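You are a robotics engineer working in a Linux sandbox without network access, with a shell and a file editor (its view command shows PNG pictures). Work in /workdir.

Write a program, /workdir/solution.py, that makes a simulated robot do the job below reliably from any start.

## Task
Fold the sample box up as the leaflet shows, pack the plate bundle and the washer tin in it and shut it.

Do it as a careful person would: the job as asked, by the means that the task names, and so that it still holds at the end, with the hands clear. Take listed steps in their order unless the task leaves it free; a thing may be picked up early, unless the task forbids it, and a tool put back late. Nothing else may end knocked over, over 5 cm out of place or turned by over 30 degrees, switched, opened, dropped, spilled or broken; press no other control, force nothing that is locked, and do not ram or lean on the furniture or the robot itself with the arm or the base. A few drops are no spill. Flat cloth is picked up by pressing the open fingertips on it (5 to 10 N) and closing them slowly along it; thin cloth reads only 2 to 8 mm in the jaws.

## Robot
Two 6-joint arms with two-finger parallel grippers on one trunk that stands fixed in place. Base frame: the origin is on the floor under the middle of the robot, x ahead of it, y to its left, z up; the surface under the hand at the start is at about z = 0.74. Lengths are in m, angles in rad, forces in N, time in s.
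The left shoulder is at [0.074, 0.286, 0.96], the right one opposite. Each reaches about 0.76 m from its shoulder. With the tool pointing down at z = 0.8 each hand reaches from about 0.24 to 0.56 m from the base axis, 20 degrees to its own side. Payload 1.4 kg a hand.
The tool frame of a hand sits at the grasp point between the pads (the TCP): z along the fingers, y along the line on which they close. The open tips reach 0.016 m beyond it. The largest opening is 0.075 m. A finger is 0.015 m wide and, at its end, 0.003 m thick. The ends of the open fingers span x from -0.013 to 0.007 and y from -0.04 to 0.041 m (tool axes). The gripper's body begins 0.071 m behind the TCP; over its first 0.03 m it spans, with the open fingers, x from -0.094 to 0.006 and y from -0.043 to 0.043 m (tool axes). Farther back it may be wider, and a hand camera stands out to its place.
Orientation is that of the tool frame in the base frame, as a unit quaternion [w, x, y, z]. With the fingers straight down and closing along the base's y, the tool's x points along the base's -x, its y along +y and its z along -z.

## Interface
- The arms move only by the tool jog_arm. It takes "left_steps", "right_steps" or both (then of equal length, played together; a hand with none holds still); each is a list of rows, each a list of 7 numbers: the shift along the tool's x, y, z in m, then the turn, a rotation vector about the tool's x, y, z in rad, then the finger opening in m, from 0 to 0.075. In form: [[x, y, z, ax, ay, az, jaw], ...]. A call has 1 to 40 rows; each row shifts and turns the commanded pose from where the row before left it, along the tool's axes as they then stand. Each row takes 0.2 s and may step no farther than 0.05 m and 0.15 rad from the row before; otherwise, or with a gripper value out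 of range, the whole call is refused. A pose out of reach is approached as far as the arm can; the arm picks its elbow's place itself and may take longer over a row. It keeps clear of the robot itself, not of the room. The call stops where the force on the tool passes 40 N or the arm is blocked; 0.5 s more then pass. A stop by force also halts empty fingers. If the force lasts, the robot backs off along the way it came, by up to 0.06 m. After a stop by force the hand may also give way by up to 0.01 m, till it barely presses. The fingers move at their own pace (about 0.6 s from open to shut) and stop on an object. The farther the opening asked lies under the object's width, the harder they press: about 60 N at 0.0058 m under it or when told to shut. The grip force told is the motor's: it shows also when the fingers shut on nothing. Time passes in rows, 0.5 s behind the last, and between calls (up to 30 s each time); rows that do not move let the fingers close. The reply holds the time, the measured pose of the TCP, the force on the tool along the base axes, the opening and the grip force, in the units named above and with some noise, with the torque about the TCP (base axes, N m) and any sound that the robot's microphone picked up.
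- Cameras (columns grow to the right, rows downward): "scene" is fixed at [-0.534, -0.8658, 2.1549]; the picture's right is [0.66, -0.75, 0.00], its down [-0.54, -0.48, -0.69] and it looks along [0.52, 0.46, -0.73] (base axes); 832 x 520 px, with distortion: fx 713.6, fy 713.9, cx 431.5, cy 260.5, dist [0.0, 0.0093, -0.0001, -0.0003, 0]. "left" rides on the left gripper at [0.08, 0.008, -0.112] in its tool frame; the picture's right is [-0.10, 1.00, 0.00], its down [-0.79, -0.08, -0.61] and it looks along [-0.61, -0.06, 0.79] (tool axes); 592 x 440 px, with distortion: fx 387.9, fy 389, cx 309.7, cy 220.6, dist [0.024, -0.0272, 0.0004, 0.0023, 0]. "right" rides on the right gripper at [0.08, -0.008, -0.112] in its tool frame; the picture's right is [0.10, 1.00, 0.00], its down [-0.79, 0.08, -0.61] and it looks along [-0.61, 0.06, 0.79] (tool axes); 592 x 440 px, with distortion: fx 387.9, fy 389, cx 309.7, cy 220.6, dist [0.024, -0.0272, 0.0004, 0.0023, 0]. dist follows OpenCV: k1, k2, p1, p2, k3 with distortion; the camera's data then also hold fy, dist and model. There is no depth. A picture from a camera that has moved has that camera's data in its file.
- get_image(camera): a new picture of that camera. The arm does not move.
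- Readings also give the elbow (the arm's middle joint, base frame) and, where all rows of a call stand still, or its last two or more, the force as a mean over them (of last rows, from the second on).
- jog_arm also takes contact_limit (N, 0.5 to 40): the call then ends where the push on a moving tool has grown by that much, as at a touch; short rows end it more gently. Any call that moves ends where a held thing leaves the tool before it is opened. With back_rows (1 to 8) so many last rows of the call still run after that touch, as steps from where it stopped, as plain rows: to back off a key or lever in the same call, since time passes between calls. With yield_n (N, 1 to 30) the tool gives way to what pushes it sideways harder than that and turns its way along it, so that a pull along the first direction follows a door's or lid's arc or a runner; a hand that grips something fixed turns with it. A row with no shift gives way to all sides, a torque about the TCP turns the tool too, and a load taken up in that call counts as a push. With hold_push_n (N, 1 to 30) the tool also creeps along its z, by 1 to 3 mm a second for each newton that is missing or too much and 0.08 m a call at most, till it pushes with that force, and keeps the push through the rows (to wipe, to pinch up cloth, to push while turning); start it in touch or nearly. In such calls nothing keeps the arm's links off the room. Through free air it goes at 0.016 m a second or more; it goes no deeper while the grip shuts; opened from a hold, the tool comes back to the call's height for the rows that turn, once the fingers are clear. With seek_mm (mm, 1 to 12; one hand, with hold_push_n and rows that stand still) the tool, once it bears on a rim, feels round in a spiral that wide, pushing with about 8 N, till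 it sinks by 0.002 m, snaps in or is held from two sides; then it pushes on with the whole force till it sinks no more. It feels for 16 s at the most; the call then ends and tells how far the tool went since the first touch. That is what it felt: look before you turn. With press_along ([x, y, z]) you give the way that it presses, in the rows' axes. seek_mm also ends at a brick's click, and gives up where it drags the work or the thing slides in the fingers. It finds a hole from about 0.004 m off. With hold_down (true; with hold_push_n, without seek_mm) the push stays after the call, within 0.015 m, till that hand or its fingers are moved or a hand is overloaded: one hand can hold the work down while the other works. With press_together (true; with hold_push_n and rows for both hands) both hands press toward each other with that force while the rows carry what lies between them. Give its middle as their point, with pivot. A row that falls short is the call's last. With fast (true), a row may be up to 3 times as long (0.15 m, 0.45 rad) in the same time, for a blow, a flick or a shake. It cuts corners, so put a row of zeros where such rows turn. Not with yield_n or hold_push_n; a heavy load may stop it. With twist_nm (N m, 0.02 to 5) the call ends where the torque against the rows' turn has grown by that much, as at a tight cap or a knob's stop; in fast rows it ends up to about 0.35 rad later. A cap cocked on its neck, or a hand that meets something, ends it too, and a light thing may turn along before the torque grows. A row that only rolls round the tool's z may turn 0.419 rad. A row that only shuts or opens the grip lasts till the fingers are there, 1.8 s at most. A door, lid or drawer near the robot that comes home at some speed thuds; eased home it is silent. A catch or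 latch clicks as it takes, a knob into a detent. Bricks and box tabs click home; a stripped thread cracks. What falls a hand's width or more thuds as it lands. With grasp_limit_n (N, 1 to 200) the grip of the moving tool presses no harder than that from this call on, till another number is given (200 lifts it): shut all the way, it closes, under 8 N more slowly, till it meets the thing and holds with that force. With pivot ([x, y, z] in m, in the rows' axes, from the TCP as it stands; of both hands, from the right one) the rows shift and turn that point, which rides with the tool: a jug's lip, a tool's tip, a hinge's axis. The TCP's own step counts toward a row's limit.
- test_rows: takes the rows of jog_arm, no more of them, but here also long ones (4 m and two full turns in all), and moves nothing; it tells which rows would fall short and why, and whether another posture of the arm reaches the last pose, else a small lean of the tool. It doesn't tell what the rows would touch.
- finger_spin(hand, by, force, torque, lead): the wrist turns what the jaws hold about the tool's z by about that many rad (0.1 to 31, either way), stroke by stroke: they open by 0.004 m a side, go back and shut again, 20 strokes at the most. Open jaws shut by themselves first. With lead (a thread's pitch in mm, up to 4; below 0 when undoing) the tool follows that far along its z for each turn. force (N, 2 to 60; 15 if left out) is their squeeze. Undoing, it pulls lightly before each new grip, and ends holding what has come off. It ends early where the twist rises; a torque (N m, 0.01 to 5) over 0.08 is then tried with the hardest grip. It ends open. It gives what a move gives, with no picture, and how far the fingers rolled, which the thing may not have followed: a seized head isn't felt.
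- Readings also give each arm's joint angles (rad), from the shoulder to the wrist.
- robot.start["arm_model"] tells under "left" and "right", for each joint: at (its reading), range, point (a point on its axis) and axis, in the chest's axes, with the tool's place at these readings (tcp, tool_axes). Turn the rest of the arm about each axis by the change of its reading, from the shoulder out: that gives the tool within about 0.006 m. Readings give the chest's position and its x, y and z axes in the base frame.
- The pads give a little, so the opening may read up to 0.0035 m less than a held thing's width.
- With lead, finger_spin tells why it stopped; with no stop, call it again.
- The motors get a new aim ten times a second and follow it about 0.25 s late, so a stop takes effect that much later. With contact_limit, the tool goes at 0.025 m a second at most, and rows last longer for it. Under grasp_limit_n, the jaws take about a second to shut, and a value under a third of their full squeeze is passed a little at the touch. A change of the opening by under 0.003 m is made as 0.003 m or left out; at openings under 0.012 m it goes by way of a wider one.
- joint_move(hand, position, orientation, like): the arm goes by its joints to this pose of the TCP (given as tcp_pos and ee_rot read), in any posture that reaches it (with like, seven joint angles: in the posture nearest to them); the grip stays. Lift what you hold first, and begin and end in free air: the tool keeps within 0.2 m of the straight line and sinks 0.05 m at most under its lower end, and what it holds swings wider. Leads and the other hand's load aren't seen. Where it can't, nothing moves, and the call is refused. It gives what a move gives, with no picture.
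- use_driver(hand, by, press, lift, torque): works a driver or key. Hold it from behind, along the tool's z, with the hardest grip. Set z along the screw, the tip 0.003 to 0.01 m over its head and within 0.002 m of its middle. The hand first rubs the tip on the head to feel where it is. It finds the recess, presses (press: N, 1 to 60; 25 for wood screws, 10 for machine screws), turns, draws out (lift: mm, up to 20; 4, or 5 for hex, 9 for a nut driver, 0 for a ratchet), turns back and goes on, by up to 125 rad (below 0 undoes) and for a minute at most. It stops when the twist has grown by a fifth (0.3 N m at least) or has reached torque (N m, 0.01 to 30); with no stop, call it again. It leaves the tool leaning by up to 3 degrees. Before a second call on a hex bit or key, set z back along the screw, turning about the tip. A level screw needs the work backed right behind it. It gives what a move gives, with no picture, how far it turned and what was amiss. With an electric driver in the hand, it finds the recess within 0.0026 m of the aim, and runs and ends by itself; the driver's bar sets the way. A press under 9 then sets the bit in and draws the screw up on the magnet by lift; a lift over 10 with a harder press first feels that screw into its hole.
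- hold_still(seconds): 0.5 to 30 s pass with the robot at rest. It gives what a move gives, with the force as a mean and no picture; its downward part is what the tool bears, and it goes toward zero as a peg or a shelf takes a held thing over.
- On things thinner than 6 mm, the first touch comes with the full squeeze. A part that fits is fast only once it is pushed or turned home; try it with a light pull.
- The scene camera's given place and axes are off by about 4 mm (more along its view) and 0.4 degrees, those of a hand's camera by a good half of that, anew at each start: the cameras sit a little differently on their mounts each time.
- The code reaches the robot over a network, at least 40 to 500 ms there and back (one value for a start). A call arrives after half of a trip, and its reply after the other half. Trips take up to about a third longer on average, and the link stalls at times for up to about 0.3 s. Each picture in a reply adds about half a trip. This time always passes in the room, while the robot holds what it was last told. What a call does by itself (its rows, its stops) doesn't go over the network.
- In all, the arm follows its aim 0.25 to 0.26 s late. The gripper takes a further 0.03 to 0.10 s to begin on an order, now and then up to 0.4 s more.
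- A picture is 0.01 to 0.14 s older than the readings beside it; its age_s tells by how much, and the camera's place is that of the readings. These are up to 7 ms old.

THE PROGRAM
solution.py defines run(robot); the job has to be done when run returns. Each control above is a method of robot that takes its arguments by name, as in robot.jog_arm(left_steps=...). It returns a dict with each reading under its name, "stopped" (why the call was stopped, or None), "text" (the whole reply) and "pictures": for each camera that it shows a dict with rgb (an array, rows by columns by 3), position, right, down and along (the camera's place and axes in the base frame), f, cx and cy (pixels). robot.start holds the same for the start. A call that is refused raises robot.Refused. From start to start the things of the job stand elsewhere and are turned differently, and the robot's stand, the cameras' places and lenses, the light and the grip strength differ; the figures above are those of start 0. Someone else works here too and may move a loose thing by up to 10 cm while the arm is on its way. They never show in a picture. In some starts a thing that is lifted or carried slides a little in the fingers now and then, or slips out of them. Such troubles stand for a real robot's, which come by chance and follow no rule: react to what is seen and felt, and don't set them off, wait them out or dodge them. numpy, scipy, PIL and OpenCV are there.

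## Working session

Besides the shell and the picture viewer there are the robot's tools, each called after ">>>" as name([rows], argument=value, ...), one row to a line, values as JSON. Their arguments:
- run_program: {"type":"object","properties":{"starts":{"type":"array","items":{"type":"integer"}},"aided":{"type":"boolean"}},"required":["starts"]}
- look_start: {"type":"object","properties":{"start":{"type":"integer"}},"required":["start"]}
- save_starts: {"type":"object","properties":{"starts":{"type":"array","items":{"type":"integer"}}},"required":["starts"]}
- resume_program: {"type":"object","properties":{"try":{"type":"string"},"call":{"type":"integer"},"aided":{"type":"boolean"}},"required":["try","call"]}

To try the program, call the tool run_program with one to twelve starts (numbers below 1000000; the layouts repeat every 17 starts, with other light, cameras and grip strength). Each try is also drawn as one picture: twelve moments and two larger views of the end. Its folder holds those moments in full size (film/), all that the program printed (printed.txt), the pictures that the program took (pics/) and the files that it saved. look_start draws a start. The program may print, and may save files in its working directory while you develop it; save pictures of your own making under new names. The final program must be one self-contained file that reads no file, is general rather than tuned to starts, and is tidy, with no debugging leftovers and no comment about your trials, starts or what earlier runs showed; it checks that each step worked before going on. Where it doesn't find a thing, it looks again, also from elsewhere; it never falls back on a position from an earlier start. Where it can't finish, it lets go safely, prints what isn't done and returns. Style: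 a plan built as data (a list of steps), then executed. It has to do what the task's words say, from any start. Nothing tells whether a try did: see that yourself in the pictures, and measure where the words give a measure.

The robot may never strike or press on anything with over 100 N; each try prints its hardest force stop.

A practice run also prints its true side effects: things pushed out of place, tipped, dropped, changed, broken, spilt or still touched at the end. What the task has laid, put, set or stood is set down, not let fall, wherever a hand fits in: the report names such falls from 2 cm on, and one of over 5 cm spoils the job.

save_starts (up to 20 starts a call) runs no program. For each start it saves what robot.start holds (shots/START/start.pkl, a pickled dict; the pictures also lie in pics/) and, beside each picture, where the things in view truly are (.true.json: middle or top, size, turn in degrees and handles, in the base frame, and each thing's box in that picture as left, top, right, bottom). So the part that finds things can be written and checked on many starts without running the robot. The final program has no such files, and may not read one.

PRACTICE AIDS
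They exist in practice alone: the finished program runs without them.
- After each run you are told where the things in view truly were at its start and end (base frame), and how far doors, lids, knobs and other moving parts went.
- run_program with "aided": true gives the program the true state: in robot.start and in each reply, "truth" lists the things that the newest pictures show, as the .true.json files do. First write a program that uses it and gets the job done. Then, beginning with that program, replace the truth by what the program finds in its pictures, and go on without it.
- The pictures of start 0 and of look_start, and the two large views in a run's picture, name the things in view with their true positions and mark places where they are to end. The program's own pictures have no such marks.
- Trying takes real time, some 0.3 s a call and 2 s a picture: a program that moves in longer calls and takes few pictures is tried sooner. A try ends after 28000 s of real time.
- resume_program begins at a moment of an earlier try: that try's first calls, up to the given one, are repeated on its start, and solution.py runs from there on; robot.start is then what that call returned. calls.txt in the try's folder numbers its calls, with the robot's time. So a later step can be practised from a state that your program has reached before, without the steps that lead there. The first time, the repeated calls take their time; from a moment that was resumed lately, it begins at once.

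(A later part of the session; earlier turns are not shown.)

View /workdir/v/m.png

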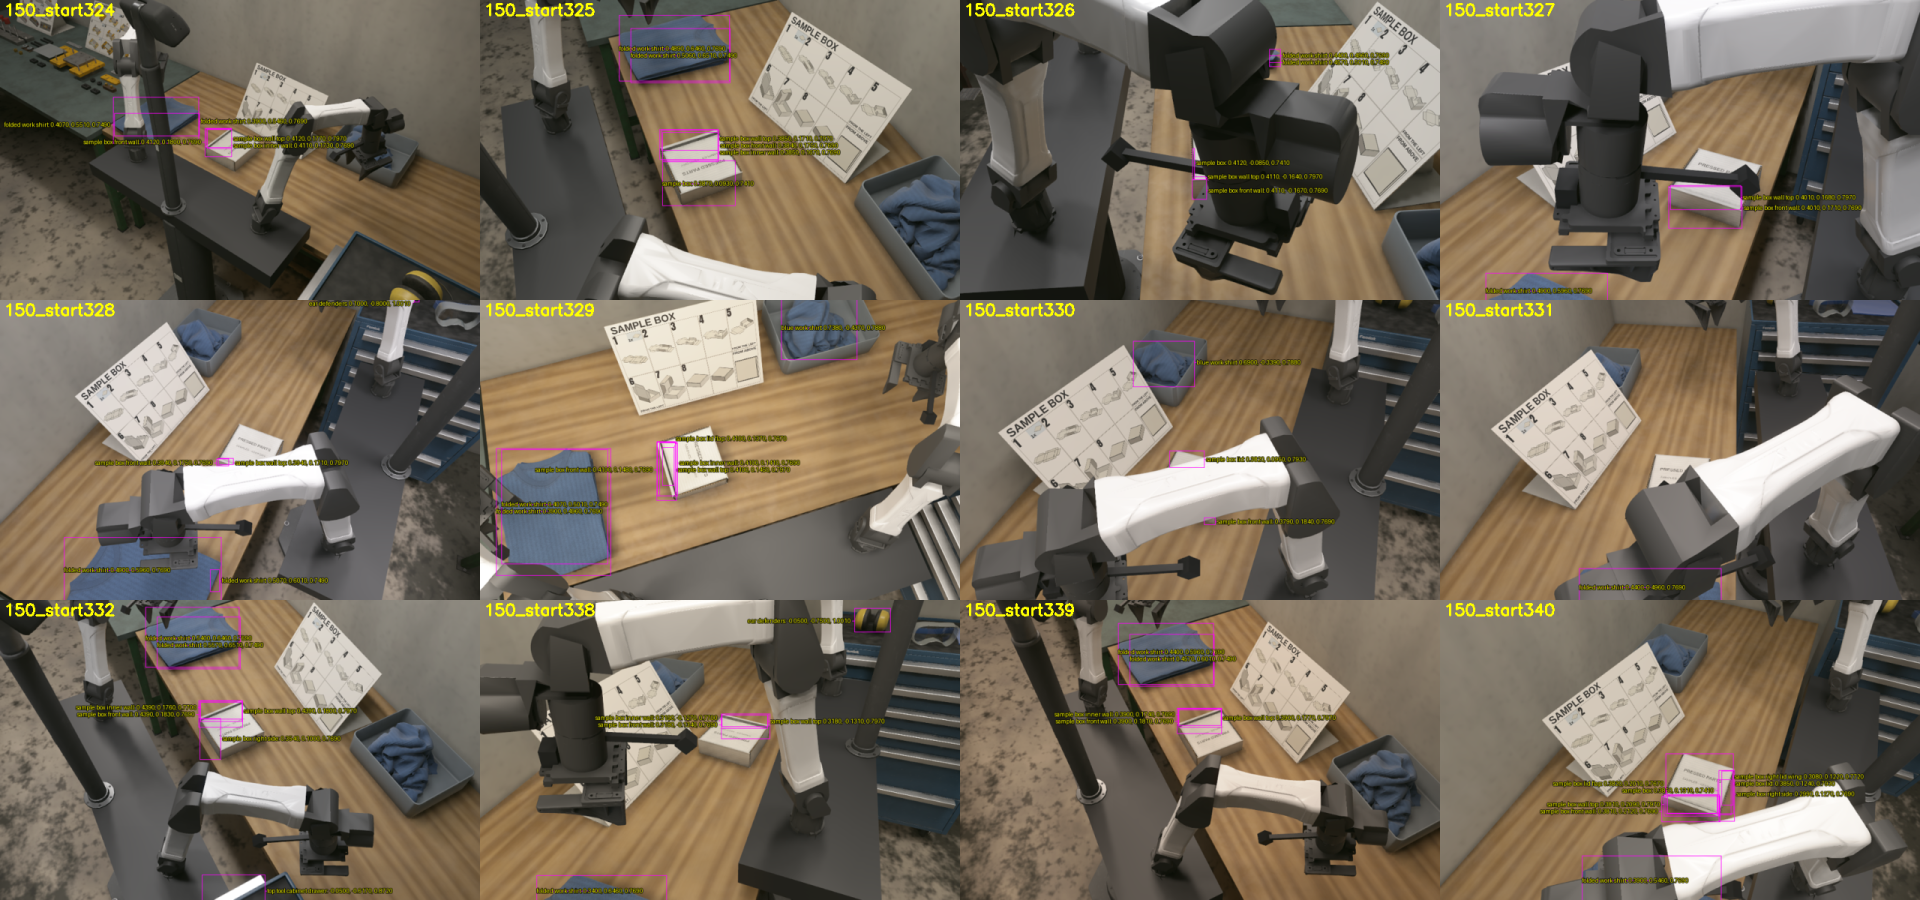

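```bash
cd /workdir; ls; wc -l src/*; cat dev/mk.sh; cat src/10_job.py
```

```text
__pycache__
dev
geo.py
kin_probe.py
pics
runs
shots
show.py
solution.py
src
src_v1
start0
v
   156 src/01_kin.py
    57 src/02_body.py
   116 src/03_card.py
   129 src/04_belief.py
   317 src/05_sight.py
   159 src/06_rig.py
   286 src/07_plan.py
   245 src/08_eyes.py
   345 src/09_strokes.py
   552 src/10_job.py
  2362 total
#!/bin/bash
cd /workdir; cat src/[01]*.py "$@" > solution.py; python3 -m py_compile solution.py && wc -l solution.py


# ---------------------------------------------------------------- the work

ROOM_INSIDE = np.array([[-0.07, -0.062], [0.07, 0.076]])
BERTHS = np.array([(1, 0), (-1, 0), (0, 1), (0, -1), (1, 1), (-1, 1), (1, -1), (-1, -1)])


def wrapped(angle, period=2 * np.pi):
    return (angle + period / 2) % period - period / 2


def protrusion(name, place):
    """How far an item at a place in the box's frame stands out of the room that the shut box leaves."""
    points = item_outline(name, on_table(place))[:, :2]
    return max((ROOM_INSIDE[0] - points).max(), (points - ROOM_INSIDE[1]).max())


class Job:
    """Does the steps of a plan, and checks each in the pictures."""

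    def __init__(self, robot):
        self.belief, self.room = Belief(robot.start), Room()
        self.rig = Rig(robot, self.belief)
        self.planner = Planner(self.rig, self.room)
        self.eyes = Eyes(self.rig, self.planner)
        self.station = self.zone = self.doubts = self.way_back = None
        self.failures, self.not_set_down = 0, set()

    @property
    def attempt(self):
        """How much harder the present step is tried than at first."""
        return min(self.failures, 2)

    # ---- strokes

    def pairs(self, roles, strokes):
        """Options for Planner.best_of: the hand at the box's 'front' or 'lid' end does each (stroke, the other hand's)."""
        front = 'left' if self.belief.sense > 0 else 'right'
        hands = [front if role == 'front' else OTHER[front] for role in roles]
        return [dict(zip((hand, OTHER[hand]), pair)) for hand in hands for pair in strokes]

    def follow(self, stances, ways):
        """Leads the hands through {hand: keys} in step, staying where the first hand's keys say so."""
        (first, keys), rise = next(iter(ways.items())), 0.0
        stops = [number for number, key in enumerate(keys[:-1], 1) if key.then] + [len(keys)]
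        for start, stop in zip([0] + stops, stops):
            self.rig.move({h: [shifted(self.planner.aim(stances[h], key), rise * Z) for key in way[start:stop]] for h, way in ways.items()})
            if keys[stop - 1].then == FEEL:
                rise = np.clip(self.rig.miss(first)[2], -0.004, 0.004)
            elif keys[stop - 1].then:
                self.rig.wait(keys[stop - 1].then)

    def take_places(self, strokes, stances):
        aims = {h: self.planner.aim(stances[h], stroke.keys[0]) for h, stroke in strokes.items()}
        self.planner.travel({**aims, **{h: PARK[h] for h in SIDE if h not in aims}})

    def choose(self, options):
        """The strokes and stances of the best option, after sliding the box to where one is easy if none is,
        or if the step keeps failing where it lies."""
        cost, strokes, stances = self.planner.best_of(options, self.belief.box())
        cost += self.crowding(self.belief.x[:3]) + EASY * (self.failures > 2 and self.failures % 2)
        place = self.better_place(options, cost) if cost > EASY / (1 + self.attempt) else None
        if place is not None:
            self.slide(place)
            cost, strokes, stances = self.planner.best_of(options, self.belief.box())
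        if strokes is None:
            raise Failure('the hands find no room for it')
        return strokes, stances

    def prepare(self, strokes, stances):
        self.take_places(strokes, stances)
        for hand in strokes:
            self.eyes.glance(hand)

    def perform(self, strokes, stances):
        """One hand may hold the box first and let go last."""
        holds = {h: stroke for h, stroke in strokes.items() if stroke.leave}
        for hand, hold in holds.items():
            self.follow(stances, {hand: hold.keys})
        self.follow(stances, {h: stroke.keys for h, stroke in strokes.items() if h not in holds})
        for hand, hold in holds.items():
            self.follow(stances, {hand: hold.leave})

    def fold(self, options, expected):
        """Does the best of the options, after which some creases should have about these angles."""
        chosen = self.choose(options)
        self.prepare(*chosen)
        self.doubts = list(expected)
        self.perform(*chosen)
        self.belief.assume(expected, 0.15)

    # ---- where the box lies

    def outlines(self, places):
        """The box's outline at these places, as balls."""
        return as_balls(apply(self.belief.box(places), box_outline(self.belief.shape)[EDGE_CUT][::2]), 0.002)

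    def crowding(self, places):
        outlines = self.outlines(places)
        return HARD * ramp(np.minimum(self.room.gap(outlines), trunk_gap(outlines)), 0.011, 0.002)

    def survey(self):
        """Finds everything, and chooses the station, the place where both hands get at all sides of the box, and the zone
        to be kept free. The more cramped the station is, the wider that is, as the box will have to be shifted about."""
        self.eyes.survey()
        now, sense = self.belief.x[:3], self.belief.sense
        ideal = np.array([np.clip(self.room.edge + 0.125, 0.405, 0.43), 0.09 * sense, now[2] - wrapped(now[2], np.pi)])
        changes = grid(np.arange(-0.12, 0.031, 0.005), np.arange(-0.05, 0.051, 0.01), np.arange(-2, 3) * 0.08)
        places = ideal + changes
        outlines = self.outlines(places)
        cost = changes ** 2 @ [2500, 1500, 60] + strain(self.room.gap(outlines), 0.03) + self.crowding(places)
        cost += 1.5 * ramp(self.room.item_gap(outlines), 0.05, 0.04) + 5 * self.room.on_brink(places - 0.151 * X, 0.006)
        if cost.min() >= IMPOSSIBLE:
            raise Failure('the table seems to have no room for the blank')
        self.station = places[cost.argmin()]
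        way = [self.room.from_blank(self.belief.box(place)) for place in np.linspace(now, self.station, 9)]
        self.zone = np.minimum(np.min(way, 0) - 0.012, way[-1] - max(0.038, 0.03 + ideal[0] - self.station[0]))

    def better_place(self, options, cost):
        """Another place about the station where one of the options is easier than this; None if there is none."""
        changes = grid(np.arange(-2, 6) * 0.0125, np.arange(-2, 3) * 0.04, np.arange(-3, 4) * 0.1)
        places = self.station + changes[np.argsort(changes ** 2 @ [2500, 400, 40])]
        loose = self.room.item_gap(self.outlines(places), [name for name in ITEMS if self.unpacked(name) < 0.02])
        elsewhere = np.array([self.distance_to(place) > 0.012 for place in places])
        places = places[(self.crowding(places) == 0) & (loose > 0.01) & elsewhere]
        best = min(0.7 * cost, IMPOSSIBLE), None
        for count, place in enumerate([*places[:16], *self.planner.dice.permutation(places[16:])[:90]]):
            best = min(best, (self.planner.best_of(options, self.belief.box(place))[0], place), key=lambda b: b[0])
            if (best[1] is not None and best[0] < EASY * (0.5 + count / 100)) or (count > 50 and cost < IMPOSSIBLE):
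                break
        return best[1]

    def distance_to(self, place):
        """How far the box's ends are from where they would be at a place."""
        ends = np.array([[0, -0.1, 0], [0, 0.22, 0]])
        return np.linalg.norm(apply(self.belief.box(place), ends) - apply(self.belief.box(), ends), axis=1).max()

    def next_place(self, place):
        """The end of the next piece of the way to a place; it keeps nearer to the robot if something is in the way."""
        now = self.belief.x[:3]
        goals = now + (place - now) / np.ceil(self.distance_to(place) / 0.085) - np.arange(5)[:, None] * 0.008 * X
        gaps = self.room.gap(self.outlines(now + np.linspace(0, 1, 6)[:, None, None] * (goals - now)))
        return goals[(gaps[1:].min(0) > min(0.001, gaps[0, 0] - 0.002)).argmax()]

    def ways_to_slide(self, move):
        """The tray is towed if it stands on its base; else both hands drag the card that lies flat."""
        shape, on_base = self.belief.shape, self.belief.lies_on == 'base'
        if self.belief.fixed and on_base:
            return self.pairs(('front', 'lid'), [(towing(shape, move),)])
        spots = grid((-0.05, 0.01) if on_base else (0.138, 0.16), (0.22, 0.17) if on_base else (0.265, 0.24), (0, -0.055, 0.055))
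        return self.pairs(('front',), [[dragging(shape, move, (x, y)) for y in ys] for *ys, x in spots])

    def slide(self, place):
        """Slides the box to a place, a piece at a time, as far as the hands can."""
        for near_enough in np.linspace(0.008, 0.016, 6):
            if self.distance_to(place) < near_enough:
                return
            goal, box = self.next_place(place), self.belief.box()
            _, strokes, stances = self.planner.best_of(self.ways_to_slide(inv(box) @ self.belief.box(goal)), box)
            if strokes is None:
                return
            self.prepare(strokes, stances)
            self.doubts = []
            self.perform(strokes, stances)
            self.belief.place(goal, 0.006, 0.025)
            self.take_stock()

    def bring_to_station(self):
        self.slide(self.station)

    # ---- folding

    def holds(self, spots, shape, force=22):
        return [holding(spot, list(PANELS)[panel_at(np.array(spot))], shape, force) for spot in spots]

    def sides(self):
        """The two sides, the one that stands higher first."""
        return sorted(SIDES, key=self.belief.shape.get, reverse=True)

    def crack_first_side(self):
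        """That is the far one, unless the hands have much more room for the near one; if it keeps failing, the other."""
        def options(name, edge):
            return self.pairs(('front', 'lid'), [prying(self.belief.shape, name, edge, along, 46 + 3 * self.attempt) for along in (0, -0.03)])

        far, near = (self.planner.best_of(options(*order), self.belief.box())[0] for order in (SIDES, SIDES[::-1]))
        near_first = near <= far if max(far, near) > EASY else self.failures // 2 % 2
        name, edge = SIDES[::-1] if near_first else SIDES
        self.fold(options(name, edge), {name: 14})

    def crack_second_side(self):
        handle, name = self.sides()
        self.hoist(name, [(handle, along, (spot, 0.021)) for along, spot in ((-0.03, 0.03), (-0.03, 0), (0.03, -0.03))], 46)

    def hoist(self, name, grips, end):
        strokes = [hoisting(self.belief.shape, name, *grip, angle) for angle in np.arange(end + 3 * self.attempt, 33, -4) for grip in grips]
        self.fold(self.pairs(('front', 'lid'), strokes), {name: 16})

    def stand_up(self, rank):
        shape, side, end = self.belief.shape, self.sides()[rank], 140 + 3 * self.attempt
        press = 20 if side == 'far side' else 12
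        holds = self.holds(((0.02, 0.06), (-0.02, 0.06), (0, 0.11)), {**shape, side: end})
        self.fold(self.pairs(('front',), [(sweeping(shape, side, -0.03, end, press), hold) for hold in holds]),
                  {side: 82, **{ear: shape[ear] for ear in carried_by([side])[1:]}})

    def tuck(self, ear, holders):
        shape, side, options = self.belief.shape, PANELS[ear].parent, []
        for span in ((13, 115), (35, 115), (13, 85), (60, 115), (13, 62), (90, 115)):
            for role, spot in holders.items():
                options += self.pairs((role,), [(tucking(shape, ear, span, side in self.belief.fixed), *self.holds([spot], shape, 12))])
        self.fold(options, {side: shape[side] - 4, ear: 85})

    def roll(self):
        """Rolls the front wall over the ears, while the other hand sets first one side upright and then the other."""
        shape = self.belief.shape
        strokes, stances = self.choose(self.pairs(('front',), [(rolling(shape, way), pinching(shape, 'far side', 0.045, 10)) for way in (1, -1)]))
        self.prepare(strokes, stances)
        (hand, stroke), (other, hold) = strokes.items()
        self.doubts, pause = ['wall top', 'far side', 'near side'], stroke.keys[ROLL_PAUSE - 1]
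        self.follow(stances, {other: hold.keys})
        self.follow(stances, {hand: stroke.keys[:ROLL_PAUSE]})
        if np.linalg.norm(self.rig.miss(hand)) > 0.022:
            raise Failure('the finger is caught on the wall')
        if self.rig.miss(hand) @ unit(self.rig.aim[hand].force) > (0.012 if rolled_far(shape) else 0.008):
            raise Failure('the wall has slipped off the finger')
        self.belief.assume({name: pause.shape[name] for name in FRONT})
        rest = Stroke(stroke.keys[ROLL_PAUSE - 1:], stances[hand][None], np.zeros(1), tuple(PANELS))
        holds = [pinching(self.belief.shape, 'near side', along, 12) for along in (0.045, 0.06)]
        _, second, second_stances = self.planner.best_of([{hand: rest, other: hold} for hold in holds], self.belief.box())
        if second:
            self.follow(stances, {other: hold.leave})
            hold, stances = second[other], second_stances
            self.planner.travel({other: self.planner.aim(stances[other], hold.keys[0])})
            self.follow(stances, {other: hold.keys})
        self.follow(stances, {hand: stroke.keys[ROLL_PAUSE:-2]})
        self.squeeze_wall(hand, self.planner.aim(stances[hand], stroke.keys[-2]))
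        self.follow(stances, {hand: stroke.keys[-2:]})
        self.follow(stances, {other: hold.leave})
        if self.rig.clicks:
            self.doubts = []
            self.belief.fix(dict.fromkeys(TRAY, 90))

    def squeeze_wall(self, hand, astride):
        """Squeezes the inner wall in, from higher up if its edge jams on the finger. The fingers then hold it lightly,
        while the heel of the hand presses its tabs home."""
        rig = self.rig
        for rise in (0.008, 0.015, 0.022):
            if rig.grip(hand, 0.0, 8, grasp_limit_n=200) < WALL + 0.004:
                break
            rig.grip(hand, rig.opening(hand) + 0.004)
            rig.move({hand: [shifted(astride, rise * Z)._replace(jaw=rig.jaw[hand], step=0.004)]})
        if -0.003 < rig.opening(hand) - WALL < 0.004:
            rig.grip(hand, 0.0, 6, grasp_limit_n=9)
            press = shifted(astride, (TABLE + 0.056 - apply(astride.pose, HEEL)[2]) * Z)._replace(jaw=0.0, force=-25 * Z, at=HEEL, step=0.005)
            rig.move({hand: [press] * 3})
        rig.grip(hand, 0.02, 5, grasp_limit_n=200)

    def latch(self):
        self.fold(self.pairs(('front',), [(latching(self.belief.shape),)]), {name: 90 for name in FRONT})

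    def tilt(self, tops):
        """Tips the tray up to the first of these angles that the hands can do, and sets it down on its base."""
        shape = self.belief.shape
        start = shape['back wall'] * (self.belief.lies_on == 'back wall')
        strokes = [tilting(shape, along, start, max(top, start), draw) for top in tops for draw in (0, 0.05, 0.08) for along in (0.05, 0.03)]
< truncated lines 293-305 >
....choose(self.pairs(('lid',), [(sweeping(laid, name, along, end, press), hold) for hold in holds]))
        (hand, stroke), (other, hold) = strokes.items()
        self.prepare({other: hold}, stances)
        self.doubts, belief.rests = [name], ['back wall']
        try:
            self.follow(stances, {other: hold.keys})
            belief.loosen(0.002, 0.015, 0.03)
            self.planner.travel({hand: self.planner.aim(stances[hand], stroke.keys[0])})
            self.eyes.glance(hand)
            self.follow(stances, {hand: stroke.keys})
            belief.assume({name: 0.6 * end}, 0.15)
            self.planner.travel({hand: PARK[hand]})
            self.follow(stances, {other: hold.leave})
        finally:
            belief.rests = EITHER_WAY

    def shut(self):
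        """The packed items go with the box from here on. The shut lid has to hide them."""
        self.room.items.clear()
        self.fold(self.pairs(('lid',), [shutting(self.belief.shape)]), {'back wall': 89, 'lid': 92})
        sights = self.eyes.watch(['lid'], np.zeros(len(PANELS)))
        if any(spot_item(name, sights) is not None for name in ITEMS):
            self.rig.wait(25)
            self.belief.assume({'back wall': 35, 'lid': 15}, 0.15)
            raise Failure('the lid has sprung open')
        self.belief.assume({'flap': 87}, 0.03)

    # ---- the things to pack

    def beside_box(self, place):
        """A place on the table in the box's frame."""
        T = inv(self.belief.box()) @ on_table(place)
        return np.array([T[0, 3], T[1, 3], np.arctan2(T[1, 0], T[0, 0])])

    def gripping(self, hand, name):
        return abs(self.rig.opening(hand) - ITEMS[name].across + 0.001) < 0.006

    def best_carry(self, name, start, goals, height):
        strokes = [(carrying(name, start, goal, turn, height),) for goal in goals
                   for turn in sorted((0, 0.8, -0.8, 1.6, -1.6) if is_round(name) else wrapped(goal[2] - start[2] + np.array([0, np.pi])), key=abs)]
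        return self.planner.best_of(self.pairs(('lid', 'front'), strokes), self.belief.box())

    def nudge(self, name):
        """Drags an item that lies outside the tray a little toward a free spot."""
        now = self.beside_box(self.room.items[name])
        goals = [now + 0.06 * unit((spot - now) * [1, 1, 0]) for spot in self.free_spots(name, (0,))]
        _, strokes, stances = self.planner.best_of(self.pairs(('lid', 'front'), [(nudging(name, now, goal),) for goal in goals]), self.belief.box())
        if strokes and self.unpacked(name) > 0.08:
            self.take_places(strokes, stances)
            self.perform(strokes, stances)

    def pick_up(self, name, goals, height):
        """Takes an item in such a way that it can be set down at one of the goals; gives the stances and the keys left."""
        self.eyes.find_item(name)
        self.room.free_about_items()
        start = self.beside_box(self.room.items[name])
        _, strokes, stances = self.best_carry(name, start, goals, height)
        if strokes is None:
            self.nudge(name)
            raise Failure('no hand could grip the %s where it lay' % name)
        self.take_places(strokes, stances)
        (hand, stroke), = strokes.items()
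        for key in stroke.keys[:2]:
            self.follow(stances, {hand: [key]})
            seen = self.eyes.spot(name, [self.eyes.sight(hand)], self.room.items[name])
            if seen:
                break
        change = self.beside_box(self.room.items[name]) - start
        turn = 0.0 if is_round(name) else wrapped(change[2], np.pi)
        if not seen or np.linalg.norm(change[:2]) > 0.025 or abs(turn) > 0.3:
            raise Failure('the %s is not where it was' % name)
        keys = [key._replace(point=key.point + change * [1, 1, 0], tilt=key.tilt + turn * Z) for key in stroke.keys[:4]]
        self.follow(stances, {hand: keys[:3]})
        self.rig.grip(hand, 0.0, 8, grasp_limit_n=60)
        if not self.gripping(hand, name):
            raise Failure('the fingers missed the ' + name)
        self.rig.carrying, self.way_back = hand, (name, [self.planner.aim(stances[hand], key) for key in keys])
        del self.room.items[name]
        self.not_set_down.add(name)
        self.follow(stances, {hand: keys[3:]})
        return stances, stroke.keys[4:]

    def carry(self, name, goals, height):
        stances, keys = self.pick_up(name, goals, height)
        hand = self.rig.carrying
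        self.planner.travel({hand: self.planner.aim(stances[hand], keys[0])})
        if height:
            self.eyes.glance(hand)
        if not self.gripping(hand, name):
            raise Failure('the %s has slipped out' % name)
        self.follow(stances, {hand: keys[:3]})
        self.rig.carrying = None
        self.not_set_down.remove(name)
        self.rig.grip(hand, keys[3].jaw, 5, grasp_limit_n=200)
        self.follow(stances, {hand: keys[3:]})
        self.room.items[name] = np.r_[apply(self.belief.box(), keys[3].point)[:2], 0]
        self.eyes.find_item(name)

    def in_the_way(self, name):
        if name not in self.room.items:
            return 1
        return -self.room.lookup(self.zone, *item_outline(name, on_table(self.room.items[name]))[:, :2].T).min()

    def free_spots(self, name, turns):
        """Some places near an item, out of the blank's way, where it could lie turned by so much."""
        room, (x, y) = self.room, Room.POINTS[:, :2].T
        size, now = np.hypot(ITEMS[name].length, ITEMS[name].across) / 2, room.items[name]
        reach = np.min([np.linalg.norm((Room.POINTS - shoulder(hand))[:, :2], axis=1) for hand in SIDE], 0)
        free = (np.minimum(self.zone, room.from_blank(self.belief.box())).ravel() > size + 0.012) & (np.abs(reach - 0.38) < 0.14)
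        balls = as_balls(Room.POINTS, size)[:, None]
        free &= (room.inland(Room.POINTS) > size + 0.02) & (room.gap(balls) > 0.025) & (room.item_gap(balls, (name,)) > 0.03)
        order = np.argsort(np.hypot(x - now[0], y - now[1]) + 1.5 * np.maximum(0.37 - x, 0))
        return [self.beside_box(np.r_[spot, now[2] + turn]) for spot in Room.POINTS[order[free[order]], :2][:320:40] for turn in turns]

    def clear_away(self, name):
        if name in self.room.items:
            self.carry(name, self.free_spots(name, (0, 0.8, -0.8)), 0.0)
        else:
            self.eyes.find_item(name)

    def unpacked(self, name):
        return protrusion(name, self.beside_box(self.room.items[name])) if name in self.room.items else 1

    def berths(self, name):
        """The places for an item in the tray, beside the middle and clear of the other one."""
        def clear(berth):
            outline = item_outline(name, self.belief.box() @ pose(rot(berth[2] * Z), berth * [1, 1, 0]))
            return protrusion(name, berth) < -0.003 and self.room.item_gap(as_balls(outline), (name,)) > 0.005

        return list(filter(clear, np.c_[0.033 * BERTHS + [0, 0.005], np.arctan2(*BERTHS.T[::-1]) + (0 if is_round(name) else np.pi / 2)]))

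    def pack(self, name):
        """Sets an item down in the tray; if no hand can do that in one grip, lays it ready for that."""
        def effort(start, goals, height):
            return self.best_carry(name, start, goals, height)[0]

        self.doubts, berths = [], self.berths(name)
        start = self.beside_box(self.room.items[name]) if name in self.room.items else None
        if start is None or effort(start, berths, CARD) < EASY:
            return self.carry(name, berths, CARD)
        spots = [spot for spot in self.free_spots(name, (0, 0.8, -0.8, 1.6)) if effort(start, [spot], 0.0) < EASY]
        if not spots:
            return self.carry(name, berths, CARD)
        self.carry(name, [min(spots, key=lambda spot: effort(spot, berths, CARD))], 0.0)

    # ---- carrying a plan out

    def take_stock(self):
        """Looks at the box if it was touched since the last look."""
        if self.doubts is not None and self.station is not None:
            self.eyes.look(self.doubts)
        self.doubts = None

    def put_back(self):
        """Sets a carried item down where it was taken."""
        hand, (name, aims) = self.rig.carrying, self.way_back
        if self.gripping(hand, name):
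            with suppress(Failure):
                self.planner.travel({hand: aims[3]})
                self.rig.move({hand: [aims[2]._replace(jaw=0.0, force=aims[3].force)]})
            with suppress(Failure):
                down = apply(self.rig.aim[hand].pose, END)[2] - TABLE
                self.rig.move({hand: [shifted(self.rig.aim[hand]._replace(force=NONE, step=0.005), -down * Z)]})
        self.rig.carrying = None

    def withdraw(self):
        """Lets go, and draws the fingers back along their length."""
        rig = self.rig
        rig.settle()
        if rig.carrying:
            self.put_back()
        for hand in SIDE:
            with suppress(Failure):
                if rig.reading[hand + '_finger_force'] > 3:
                    rig.grip(hand, min(rig.opening(hand) + 0.025, 0.075), grasp_limit_n=200)
                for _ in range(4):
                    aim = rig.aim[hand]
                    if apply(aim.pose, END)[2] < TABLE + 0.08 or self.planner.work_gap(self.planner.resting(hand), self.belief.box()) < 0.025:
                        rig.move({hand: [shifted(aim._replace(step=0.012), 0.03 * unit(0.5 * Z - aim.pose[:3, 2]))]})
        self.doubts = self.doubts or []

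    def achieve(self, step, plan):
        """Tries a step till the pictures show it done; the longer that takes, the more of its slack is granted."""
        for attempt in range(step.tries + 1):
            try:
                self.take_stock()
                if step.shortfall(self) <= step.slack * ramp(attempt, 1, 3):
                    return True
                if attempt < step.tries:
                    for need in plan:
                        if need.title in step.needs and need.shortfall(self) > need.slack:
                            self.achieve(need, plan)
                    self.failures, self.planner.whim = attempt, attempt ** 1.5
                    step.action(self, *step.arguments)
            except Failure as failure:
                print('%s: %s' % (step.title, failure))
                self.withdraw()
        return False


# ---------------------------------------------------------------- the plan

Step = namedtuple('Step', 'title action arguments shortfall slack needs tries can_wait', defaults=(0, (), 6, False))
Step.__doc__ = """What a Job is to do; by how much it is not yet done, and how much of that will do if need be;
the earlier steps that have to hold still; and whether a later step can make up for it."""


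def short_of(degrees, *creases):
    return lambda job: degrees - sum(job.belief.shape[name] for name in creases)


def side_short_of(degrees, rank):
    return lambda job: degrees - job.belief.shape[job.sides()[rank]]


def short_of_packed(name):
    """An item that has fallen into the tray is taken up and set down again, if that can be done."""
    return lambda job: max(job.unpacked(name), 0.005 * (name in job.not_set_down))


def make_plan():
    plan = [Step('find the blank', Job.survey, (), lambda job: job.station is None, tries=2)]
    plan += [Step('move the %s aside' % name, Job.clear_away, (name,), lambda job, name=name: job.in_the_way(name), 0.02, tries=8) for name in ITEMS]
    plan += [Step('slide the blank into reach', Job.bring_to_station, (), lambda job: job.distance_to(job.station) - 0.01, 0.02)]

    for rank, (which, crack) in enumerate((('first', Job.crack_first_side), ('second', Job.crack_second_side))):
        plan += [Step('crack the %s side' % which, crack, (), side_short_of(9, rank), 3, ('stand the first side up',)[:rank], tries=8),
                 Step('stand the %s side up' % which, Job.stand_up, (rank,), side_short_of(72, rank), 8, ('crack the %s side' % which,))]

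    back_ears, front_ears = ('far back ear', 'near back ear'), ('far front ear', 'near front ear')
    plan += [Step('turn the %s in' % ear, Job.tuck, (ear, {'front': (0, 0.26), 'lid': (0, -0.11)}), short_of(68, ear), 10,
                  ('stand the second side up',), tries=3, can_wait=True) for ear in back_ears]
    plan += [Step('turn the %s in' % ear, Job.tuck, (ear, {'front': (0, 0.11)}), short_of(68, ear), 10,
                  ('stand the second side up',)) for ear in front_ears]

    by_a_side = [(side, 0.045, (0, 0.032)) for side in SIDES[::-1]]
    plan += [Step('crack the front wall', Job.hoist, ('front wall', by_a_side, 42), short_of(8, *FRONT), 3),
             Step('roll the front wall over', Job.roll, (), short_of(250, *FRONT), 0,
                  ('turn the far front ear in', 'turn the near front ear in', 'crack the front wall')),
             Step('press its tabs home', Job.latch, (), lambda job: 2 - job.rig.clicks, 0, ('roll the front wall over',))]
    plan += [Step('see that the %s is in' % ear, Job.tuck, (ear, {'front': (0, 0.26), 'lid': (0, -0.02)}), short_of(58, ear)) for ear in back_ears]

    by_the_sides = [(side, 0.035, (0, 0.021)) for side in SIDES[::-1]]
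    for wing, side in (('far wing', 'near side'), ('near wing', 'far side')):
        plan += [Step('crack the ' + wing, Job.hoist, (wing, [(side, 0.035, (y, 0.021)) for y in (-0.02, 0.01)], 46), short_of(8, wing), 3)]
    plan += [Step('crack the flap', Job.hoist, ('flap', by_the_sides, 41), short_of(8, 'flap'), 3),
             Step('fold the back wall up', Job.tilt, ((91, 85, 79),), short_of(28, 'back wall'), 5)]

    def wing_steps(title):
        return [Step(title % wing, Job.fold_in, (wing, 0.01 + 0.01 * s, 155, 11, ((0, 0.138), (0.02 * s, 0.145), (0.02 * s, 0.17))),
                     short_of(91, wing), 3, ('crack the ' + wing,)) for wing, s in (('far wing', 1), ('near wing', -1))]

    plan += wing_steps('fold the %s in')
    plan += [Step('fold the flap in', Job.fold_in, ('flap', -0.035, 102, 0, ((0, 0.16), (0, 0.14))), short_of(52, 'flap'), 10, ('crack the flap',))]
    plan += wing_steps('see that the %s is in')
    plan += [Step('set the tray down', Job.tilt, ((0,),), lambda job: job.belief.lies_on != 'base')]

    plan += [Step('pack the ' + name, Job.pack, (name,), short_of_packed(name), 0.016, tries=10) for name in ITEMS]
    return plan + [Step('shut the lid', Job.shut, (), short_of(176, 'back wall', 'lid'), 2)]


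def execute(job, plan):
    """Does the steps in turn; gives those that are not done."""
    for number, step in enumerate(plan):
        if not job.achieve(step, plan) and not step.can_wait:
            return plan[number:]
    return []


def run(robot):
    job = Job(robot)
    left_undone = execute(job, make_plan())
    with suppress(Failure):
        job.planner.travel(PARK)
    print('Not done: ' + '; '.join(step.title for step in left_undone) if left_undone else 'The box is folded, packed and shut.')
```

```bash
cd /workdir; ls runs | grep '^150'; for s in 330 340 326; do d=$(ls -d runs/150_start$s*); echo == $d; grep -n -i -E "stop|made out|caught|Failure|: the |: no " $d/printed.txt | head -12; done; cat src/06_rig.py
```

```text
150_start324
150_start325
150_start326
150_start327
150_start328
150_start329
150_start330
150_start331
150_start332
150_start338
150_start339
150_start340
== runs/150_start330
== runs/150_start340
== runs/150_start326


# ---------------------------------------------------------------- moving the arms

MOST_LEAD = 0.1, 0.29
Aim = namedtuple('Aim', 'pose jaw force at step', defaults=(NONE, END, 0.02))


def tips_at(R, point, across=0.0):
    """The tool pose that puts the finger ends (or the point that far across them) there."""
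    return pose(R, point - R @ END - R[..., 1] * np.asarray(across)[..., None])


def shifted(aim, shift):
    return aim._replace(pose=pose(p=shift) @ aim.pose)


def blend(A, B, share):
    """Poses between A and B; the finger ends go straight."""
    R = A[:3, :3] @ rot(share[:, None] * rotvec(A[:3, :3].T @ B[:3, :3]))
    a, b = apply(A, END), apply(B, END)
    return tips_at(R, a + share[:, None] * (b - a))


def lead(hand, q, force, at):
    """How far the joints must be asked beyond their places for a point of the tool to exert a force, and what share
    of the force they can be asked for."""
    frames = chain(hand, q)
    point = frames[6][..., :3, 3] + (frames[6][..., :3, :3] @ at[..., None])[..., 0]
    extra = torques(frames, point, force) * (1 / STIFFNESS + FLEX)
    change = fk(hand, q + extra) - frames[6]
    far, turned = np.linalg.norm(change[..., :3, 3], axis=-1), np.linalg.norm(change[..., :3, :3], axis=(-1, -2)) / np.sqrt(2)
    share = 1 / np.maximum(1, np.maximum(far / MOST_LEAD[0], turned / MOST_LEAD[1]))
    return extra * share[..., None], share


def joint_paths(ways):
    """Postures, a row apart, that lead each hand of {hand: [postures]} through its own, all ending together."""
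    marks = {h: np.r_[0, np.cumsum(np.abs(np.diff(qs, axis=0) * [1.4, 1.4, 1.4, 1, 1, 1]).max(1) + 1e-6)] for h, qs in ways.items()}
    share = np.linspace(0, 1, 2 + int(max(m[-1] for m in marks.values()) / 0.12))
    return {h: np.stack([np.interp(share * marks[h][-1], marks[h], q) for q in np.transpose(qs)], 1) for h, qs in ways.items()}


class Rig:
    """Moves the soft arms to true poses: it asks for as much more as friction and the wanted force take up."""

    def __init__(self, robot, belief):
        self.robot, self.belief, self.reading, self.carrying, self.clicks = robot, belief, robot.start, None, 0
        self.jaw = {h: min(0.075, self.opening(h)) for h in SIDE}
        self.sent, self.q, self.lag, self.aim = {}, {}, {}, {}
        self.settle()

    def call(self, control, **arguments):
        self.reading = getattr(self.robot, control)(**arguments)
        self.clicks += sum(line.count('click') for line in self.reading['text'].split('\n') if line.startswith('heard'))

    def opening(self, hand):
        return self.reading[hand + '_grip_width']

    def joints(self, hand):
        return ik(hand, read_pose(self.reading, hand))[0]

    def tool(self, hand):
        load = STIFFNESS * (ik(hand, self.sent[hand])[0] - self.joints(hand))
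        return self.belief.tool(hand, self.joints(hand) - FLEX * load)

    def miss(self, hand):
        """How far the working finger's end is from where it is meant to be."""
        aim = self.aim[hand]
        return apply(self.tool(hand), aim.at) - apply(aim.pose, aim.at)

    def anchor(self, hand):
        """Makes the commanded pose that of the readings."""
        T = self.sent[hand] = read_pose(self.reading, hand)
        x, y, z, w = Rotation.from_matrix(T[:3, :3]).as_quat()
        with suppress(self.robot.Refused):
            self.call('joint_move', hand=hand, position=T[:3, 3].tolist(), orientation=[w, x, y, z])

    def settle(self):
        """Takes the arms as they stand."""
        for h in SIDE:
            self.anchor(h)
            self.q[h], self.lag[h] = ik(h, self.sent[h])[0], np.zeros(6)
            self.aim[h] = Aim(self.belief.tool(h, self.q[h]), self.jaw[h])

    def commands(self, hand, qs, loads):
        out = []
        for q, extra in zip(qs, lead(hand, qs, loads[:, :3], loads[:, 3:])[0]):
            self.lag[hand] = np.clip(self.lag[hand] + 4 * (q - self.q[hand]), -DEAD_BAND, DEAD_BAND)
            self.q[hand] = q
            out.append(np.clip(q + extra + self.lag[hand], LIMITS[:, 0] + 0.01, LIMITS[:, 1] - 0.01))
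        return fk(hand, np.array(out))

    def rows(self, goals):
        """Splits {hand: [(pose, opening)]} into rows: the goal's number, {hand: row} and {hand: pose after it}."""
        at = {h: self.sent[h] for h in goals}
        for number, goal in enumerate(zip(*goals.values())):
            steps = [as_vector(inv(at[h]) @ T) for h, (T, _) in zip(goals, goal)]
            count = 1 + int(max(max(np.linalg.norm(s[:3]) / 0.045, np.linalg.norm(s[3:]) / 0.14) for s in steps))
            for poses in zip(*(blend(at[h], T, np.arange(1, count + 1) / count) for h, (T, _) in zip(goals, goal))):
                row = {h: as_vector(inv(at[h]) @ T).tolist() + [float(jaw)] for h, T, (_, jaw) in zip(goals, poses, goal)}
                at = dict(zip(goals, poses))
                yield number, row, at

    def send(self, goals, **options):
        """Commands {hand: [(pose, opening)]}. A stop because card left a grip drops the push of both hands;
        that is taken up again."""
        rows = list(self.rows(goals))
        for first in range(0, len(rows), 40):
            part = rows[first:first + 40]
            self.call('jog_arm', **{h + '_steps': [row[h] for _, row, _ in part] for h in goals}, **options)
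            why = self.reading['stopped'] or ('out of reach' if 'out of reach' in self.reading['text'] else None)
            stop_row = re.search(r'in row (\d+)', why or '')
            number, row, at = part[min(int(stop_row.group(1)), len(part)) - 1 if stop_row else -1]
            for h in goals:
                self.sent[h], self.jaw[h] = at[h], row[h][6]
            if why and 'left the tool' in why and not self.carrying:
                pushes = {h: [(self.sent[h], self.jaw[h])] * 2 for h in SIDE}
                for h in SIDE:
                    self.anchor(h)
                self.send(pushes)
                return self.send({h: goal[number:] for h, goal in goals.items()}, **options)
            if why:
                self.settle()
                raise Failure('an arm was stopped: ' + why)

    def move(self, ways, **options):
        """Leads the hands through {hand: [aims]} in straight lines, in step with each other."""
        poses, jaws, loads = ({h: [] for h in ways} for _ in range(3))
        at = dict(self.aim)
        for aims in zip(*ways.values()):
            count = np.ceil(max(max(np.linalg.norm(apply(aim.pose, END) - apply(at[h].pose, END)) / aim.step,
                                    np.linalg.norm(as_vector(inv(at[h].pose) @ aim.pose)[3:]) / 0.12,
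                                    np.linalg.norm(aim.force - at[h].force) / 3, 1) for h, aim in zip(ways, aims)))
            share = np.arange(1, count + 1) / count
            for h, aim in zip(ways, aims):
                now, at[h] = at[h], aim
                poses[h] += list(blend(now.pose, aim.pose, share))
                jaws[h] += list(now.jaw + share * (aim.jaw - now.jaw))
                loads[h] += list(np.linspace(np.r_[now.force, now.at], np.r_[aim.force, aim.at], len(share) + 1)[1:])
        postures = {h: self.belief.joints(h, np.array(poses[h])) for h in ways}
        if min(margin.min() for _, margin in postures.values()) < 0:
            raise Failure('a hand cannot reach')
        self.aim = at
        self.send({h: list(zip(self.commands(h, postures[h][0], np.array(loads[h])), jaws[h])) for h in ways}, **options)

    def swing(self, paths, aims):
        """Leads the hands by their joints along {hand: postures} to {hand: aim}."""
        self.aim = {**self.aim, **aims}
        self.send({h: [(T, aims[h].jaw) for T in self.commands(h, qs[1:], np.zeros((len(qs) - 1, 6)))] for h, qs in paths.items()})

    def grip(self, hand, jaw, rows=4, **options):
        """Opens or shuts the fingers where they stand."""
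        self.aim[hand] = self.aim[hand]._replace(jaw=jaw)
        self.send({hand: [(self.sent[hand], jaw)] * rows}, **options)
        return self.opening(hand)

    def wait(self, seconds):
        self.call('hold_still', seconds=seconds)
```

```bash
cd /workdir; ls runs/150_start330 | head; cat dev/sm.sh; for s in 330 340 326; do echo == $s; dev/sm.sh runs/150_start$s 2>&1 | cut -c1-220 | head -20; done
```

```text
calls.txt
film
film.png
log.txt
map.png
pics
printed.txt
sight0004.pkl
sight0005.pkl
sight0007.pkl
#!/bin/bash
# only the eventful steps: retries, failures, mismatches
for r in "$@"; do echo -n "--- $r"; grep -E '^===|^[a-z].*: |!!|\*\*|^END|Trace|Error' /workdir/runs/$r/log.txt | awk '/^ +[a-z]+ -?[0-9]/{s="";for(i=1;i<NF;i+=2) if($(i+1)~/!!/) s=s" "$i" "$(i+1); printf " {%s}", s; next} /^===/{sub(/^=== /,""); sub(/ attempt 0/,""); gsub(/ the /," "); printf "\n%s", $0; next} {sub(/^ */,""); sub(/^[a-z ]*: /,""); printf " | %s", substr($0,1,90)}' | sed -E 's/ \| \*\* #[0-9]+ heard: click, click$//' | grep -E 'attempt|\||\{' | sed '1s/^/\n/'; echo; done | grep .
== 330
grep: /workdir/runs/runs/150_start330/log.txt: No such file or directory
--- runs/150_start330
== 340
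grep: /workdir/runs/runs/150_start340/log.txt: No such file or directory
--- runs/150_start340
== 326
grep: /workdir/runs/runs/150_start326/log.txt: No such file or directory
--- runs/150_start326
```

```bash
cd /workdir; dev/sm.sh 150_start330 150_start340 150_start326 2>&1 | cut -c1-260; grep -n -B12 -A6 "arm was stopped" runs/150_start330/log.txt | cut -c1-240 | head -50
```

```text
--- 150_start330
#87 169s slide blank into reach attempt 1
#134 321s stand second side up | !! #141 stopped in row 3 (left hand): the force on the tool passed its limit at 40 N (the  | an arm was stopped: stopped in row 3 (left hand): the force on the tool passed its limit a
#154 356s stand second side up attempt 1
#278 736s crack flap attempt 1
#349 1019s pack plate bundle | the fingers missed the plate bundle
#365 1046s pack plate bundle attempt 1
#403 1132s shut lid | END None 1166s
--- 150_start340
#196 646s fold far wing in | the box is not to be made out | the box is not to be made out | the box is not to be made out
#318 990s shut lid | END None 1025s
--- 150_start326
#80 176s slide blank into reach attempt 1
#194 544s roll front wall over | !! #211 stopped in row 1 (right hand): the force on the tool passed its limit at 40 N (the | ** #211 heard: click, click | an arm was stopped: stopped in row 1 (right hand): the force on the tool passed its limit 
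#224 608s roll front wall over attempt 1 | the finger is caught on the wall
#366 1080s shut lid | END None 1114s
170-    fit #131 r 149/162 [0.8 0.5 0.6] 0.1s
171-    fit #133 l 90/105 [ 1.   1.7 -0. ] 0.1s
172-    fit #134 r 156/171 [ 0.1 -0.2 -0.1] 0.1s
173-  #134 321s cpu42  base [395.8  88.1 181. ] err None tilt None
174-      ns 15 nw 6 fs 86
175-=== #134 321s stand the second side up attempt 0
176-    plan cost 0.4 option 2 of 3 {'l': ([-0.03, 0.29, -0.96], [0.1, -0.95, -0.3]), 'r': ([-0.0, 0.0, -1.0], [1.0, -0.01, -0.0])} at [395.8  88.1] 1.8s
177-    fit #137 l 103/117 [-1.  -0.3 -0.4] 0.1s
178-    fit #138 r 36/51 [0.4 1.8 0.1] 0.1s
179-      #139 r aim [  0. 110.   3.] miss [4.5 2.7 0.3] F [ 0.6 -0.5 24.9] w49.8
180-      #140 l aim [150.7 -30.    0.6] miss [ 1.1 -1.3  1. ] F [ 2.  -1.1 10.7] w44.8
181-  !! #141 stopped in row 3 (left hand): the force on the tool passed its limit at 40 N (the readings are from 
182:stand the second side up: an arm was stopped: stopped in row 3 (left hand): the force on the tool passed its limit at 40 N (the readings are from after the stop); the commanded pose is now the measured one
183-      #146 l aim [129.5 -39.4  35.1] miss [-0.1 -1.5  0.7] F [-0.9  0.5 -0.4] w44.8
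184-      #147 l aim [133.8 -45.3  64.1] miss [ 0.2 -1.  -0. ] F [ 0.1  0.4 -1.4] w44.8
185-      #148 l aim [138.2 -51.3  93.2] miss [ 0.3  0.5 -0.4] F [ 0.3 -0.3 -0.9] w44.8
186-      #149 r aim [  4.8 111.4  34.6] miss [ 0.6  1.3 -2. ] F [-0.4 -0.7 -0.1] w50.1
187-      #150 r aim [  4.5 111.5  64.6] miss [ 0.4  0.6 -1.1] F [-0.4  0.6 -1. ] w50.1
188-      #151 r aim [  4.2 111.6  94.6] miss [-0.9  0.1 -2.7] F [ 0.4 -0.3  0.1] w50.1
```

```bash
cd /workdir; grep -n -B14 -A10 "made out" runs/150_start340/log.txt | cut -c1-200 | head -70; sed -n '/def look/,/def watch/p' src/08_eyes.py | head -70
```

```text
227-    fit #196 l 101/177 [ 0.7  1.1 -0.6] 0.1s
228-  #196 646s cpu69  base [400.4 125.1 182.2] err None tilt None
229-      bw 37 lid -2 flap 9 nw 12 nbe 88 fw 9 fbe 86
230-=== #196 646s fold the far wing in attempt 0
231-    plan cost 3.9 option 1 of 3 {'r': ([-0.06, -0.64, -0.76], [0.08, 0.76, -0.64]), 'l': ([0.07, 0.07, -1.0], [0.71, 0.69, 0.1])} at [400.4 125.1] 2.6s
232-    fit #198 l 44/67 [-2.9 -2.1 -2. ] 0.1s
233-      #199 l aim [ 20.  145.    3.8] miss [ 0.9  1.3 -0.8] F [ 1.5 -0.8 25.5] w35.0
234-    fit #201 r 27/48 [0. 0. 0.] 0.1s
235-      #202 r aim [-139.9  233.     1.2] miss [ 1.5 -1.7  1.5] F [-2.1  0.3  2.9] w44.5
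236-      #204 r aim [-58.1 233.   17.2] miss [ 5.   1.9 -7.6] F [-3.5 -1.6  7.7] w19.9
237-      #206 r aim [-65.8 233.   86.2] miss [-0.8  1.1  0.9] F [-0.4  0.7 -0.7] w19.7
238-      #208 l aim [ 20.  128.   96.5] miss [-0.6  1.  -1.4] F [-0.2 -1.2 -0.5] w35.0
239-  #217 720s cpu77  base [399.6 124.1 182. ] err None tilt None
240-      bw 37 lid -2 flap 9 nw 12 nbe 88 fw 93 fbe 86
241:fold the far wing in: the box is not to be made out
242-  #228 733s cpu81  base [399.6 124.1 182. ] err None tilt None
243-      bw 37 lid -2 flap 9 nw 12 nbe 88 fw 93 fbe 86
244:fold the far wing in: the box is not to be made out
245-  #239 746s cpu85  base [399.6 124.1 182. ] err None tilt None
246-      bw 37 lid -2 flap 9 nw 12 nbe 88 fw 93 fbe 86
247:fold the far wing in: the box is not to be made out
248-    fit #243 r 39/69 [1.9 1.  0.1] 0.1s
249-    fit #244 l 120/148 [ 0.7 -0.4 -0. ] 0.0s
250-  #244 753s cpu87  back wall [399.2 123.6 182.3] err None tilt None
251-      bw 33 flap 9 nw 12 nbe 91 fw 102 fbe 87
252-=== #244 753s fold the near wing in attempt 0
253-    plan cost 0.7 option 1 of 3 {'r': ([-0.06, -0.64, -0.76], [0.08, 0.76, -0.64]), 'l': ([-0.2, 0.0, -0.98], [0.98, -0.01, -0.2])} at [399.2 123.6] 2.6s
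254-    fit #246 l 46/50 [-0.4 -1.7  0. ] 0.0s
255-      #247 l aim [-20.  145.    3.4] miss [ 1.2 -2.8  0.6] F [ 1.9  0.2 24. ] w34.9
256-    fit #249 r 30/42 [1.2 0.1 0.2] 0.0s
257-      #250 r aim [139.2 213.    1.3] miss [1.8 1.1 1.8] F [2.6 4.2 9.6] w44.9
    def look(self, unsure=()):
        """Looks at the box with both hands and finds the unsure creases anew, from more sides till they are plain to see."""
        belief = self.belief
        belief.loosen(0.003, 0.02, 0.03)
        before, sights, known = deepcopy(vars(belief)), [], np.zeros(len(PANELS))
        unsure = {*unsure, *belief.rests[1:]} - set(belief.fixed)
        for last in (False, False, True):
            sights += self.watch(list(unsure), known)
            vars(belief).update(deepcopy(before))
            score, doubted, plain, state = self.likeliest(lambda guess: self.make_out(sights, unsure, *guess), product(belief.rests, (False, True)))
            if score > 15:
                vars(belief).update(state)
                unsure = doubted
                if plain or last:
                    return
        if belief.fixed:
            belief.rests = EITHER_WAY
        raise Failure('the box is not to be made out')

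    def glance(self, hand):
        """Makes sure from close by that the box is where it was, and sharpens the aim."""
        self.belief.loosen(0.0005, 0.002)
        sight = self.sight(hand)
        if not fits(self.register(sight, 0.6), 0.5):
            plainly, seen = evidence(sight, sight.view(), self.belief.shape)
            if plainly.sum() > 45 and plainly @ seen < 0.55 * plainly.sum():
                raise Failure('the box is not where it was')
```

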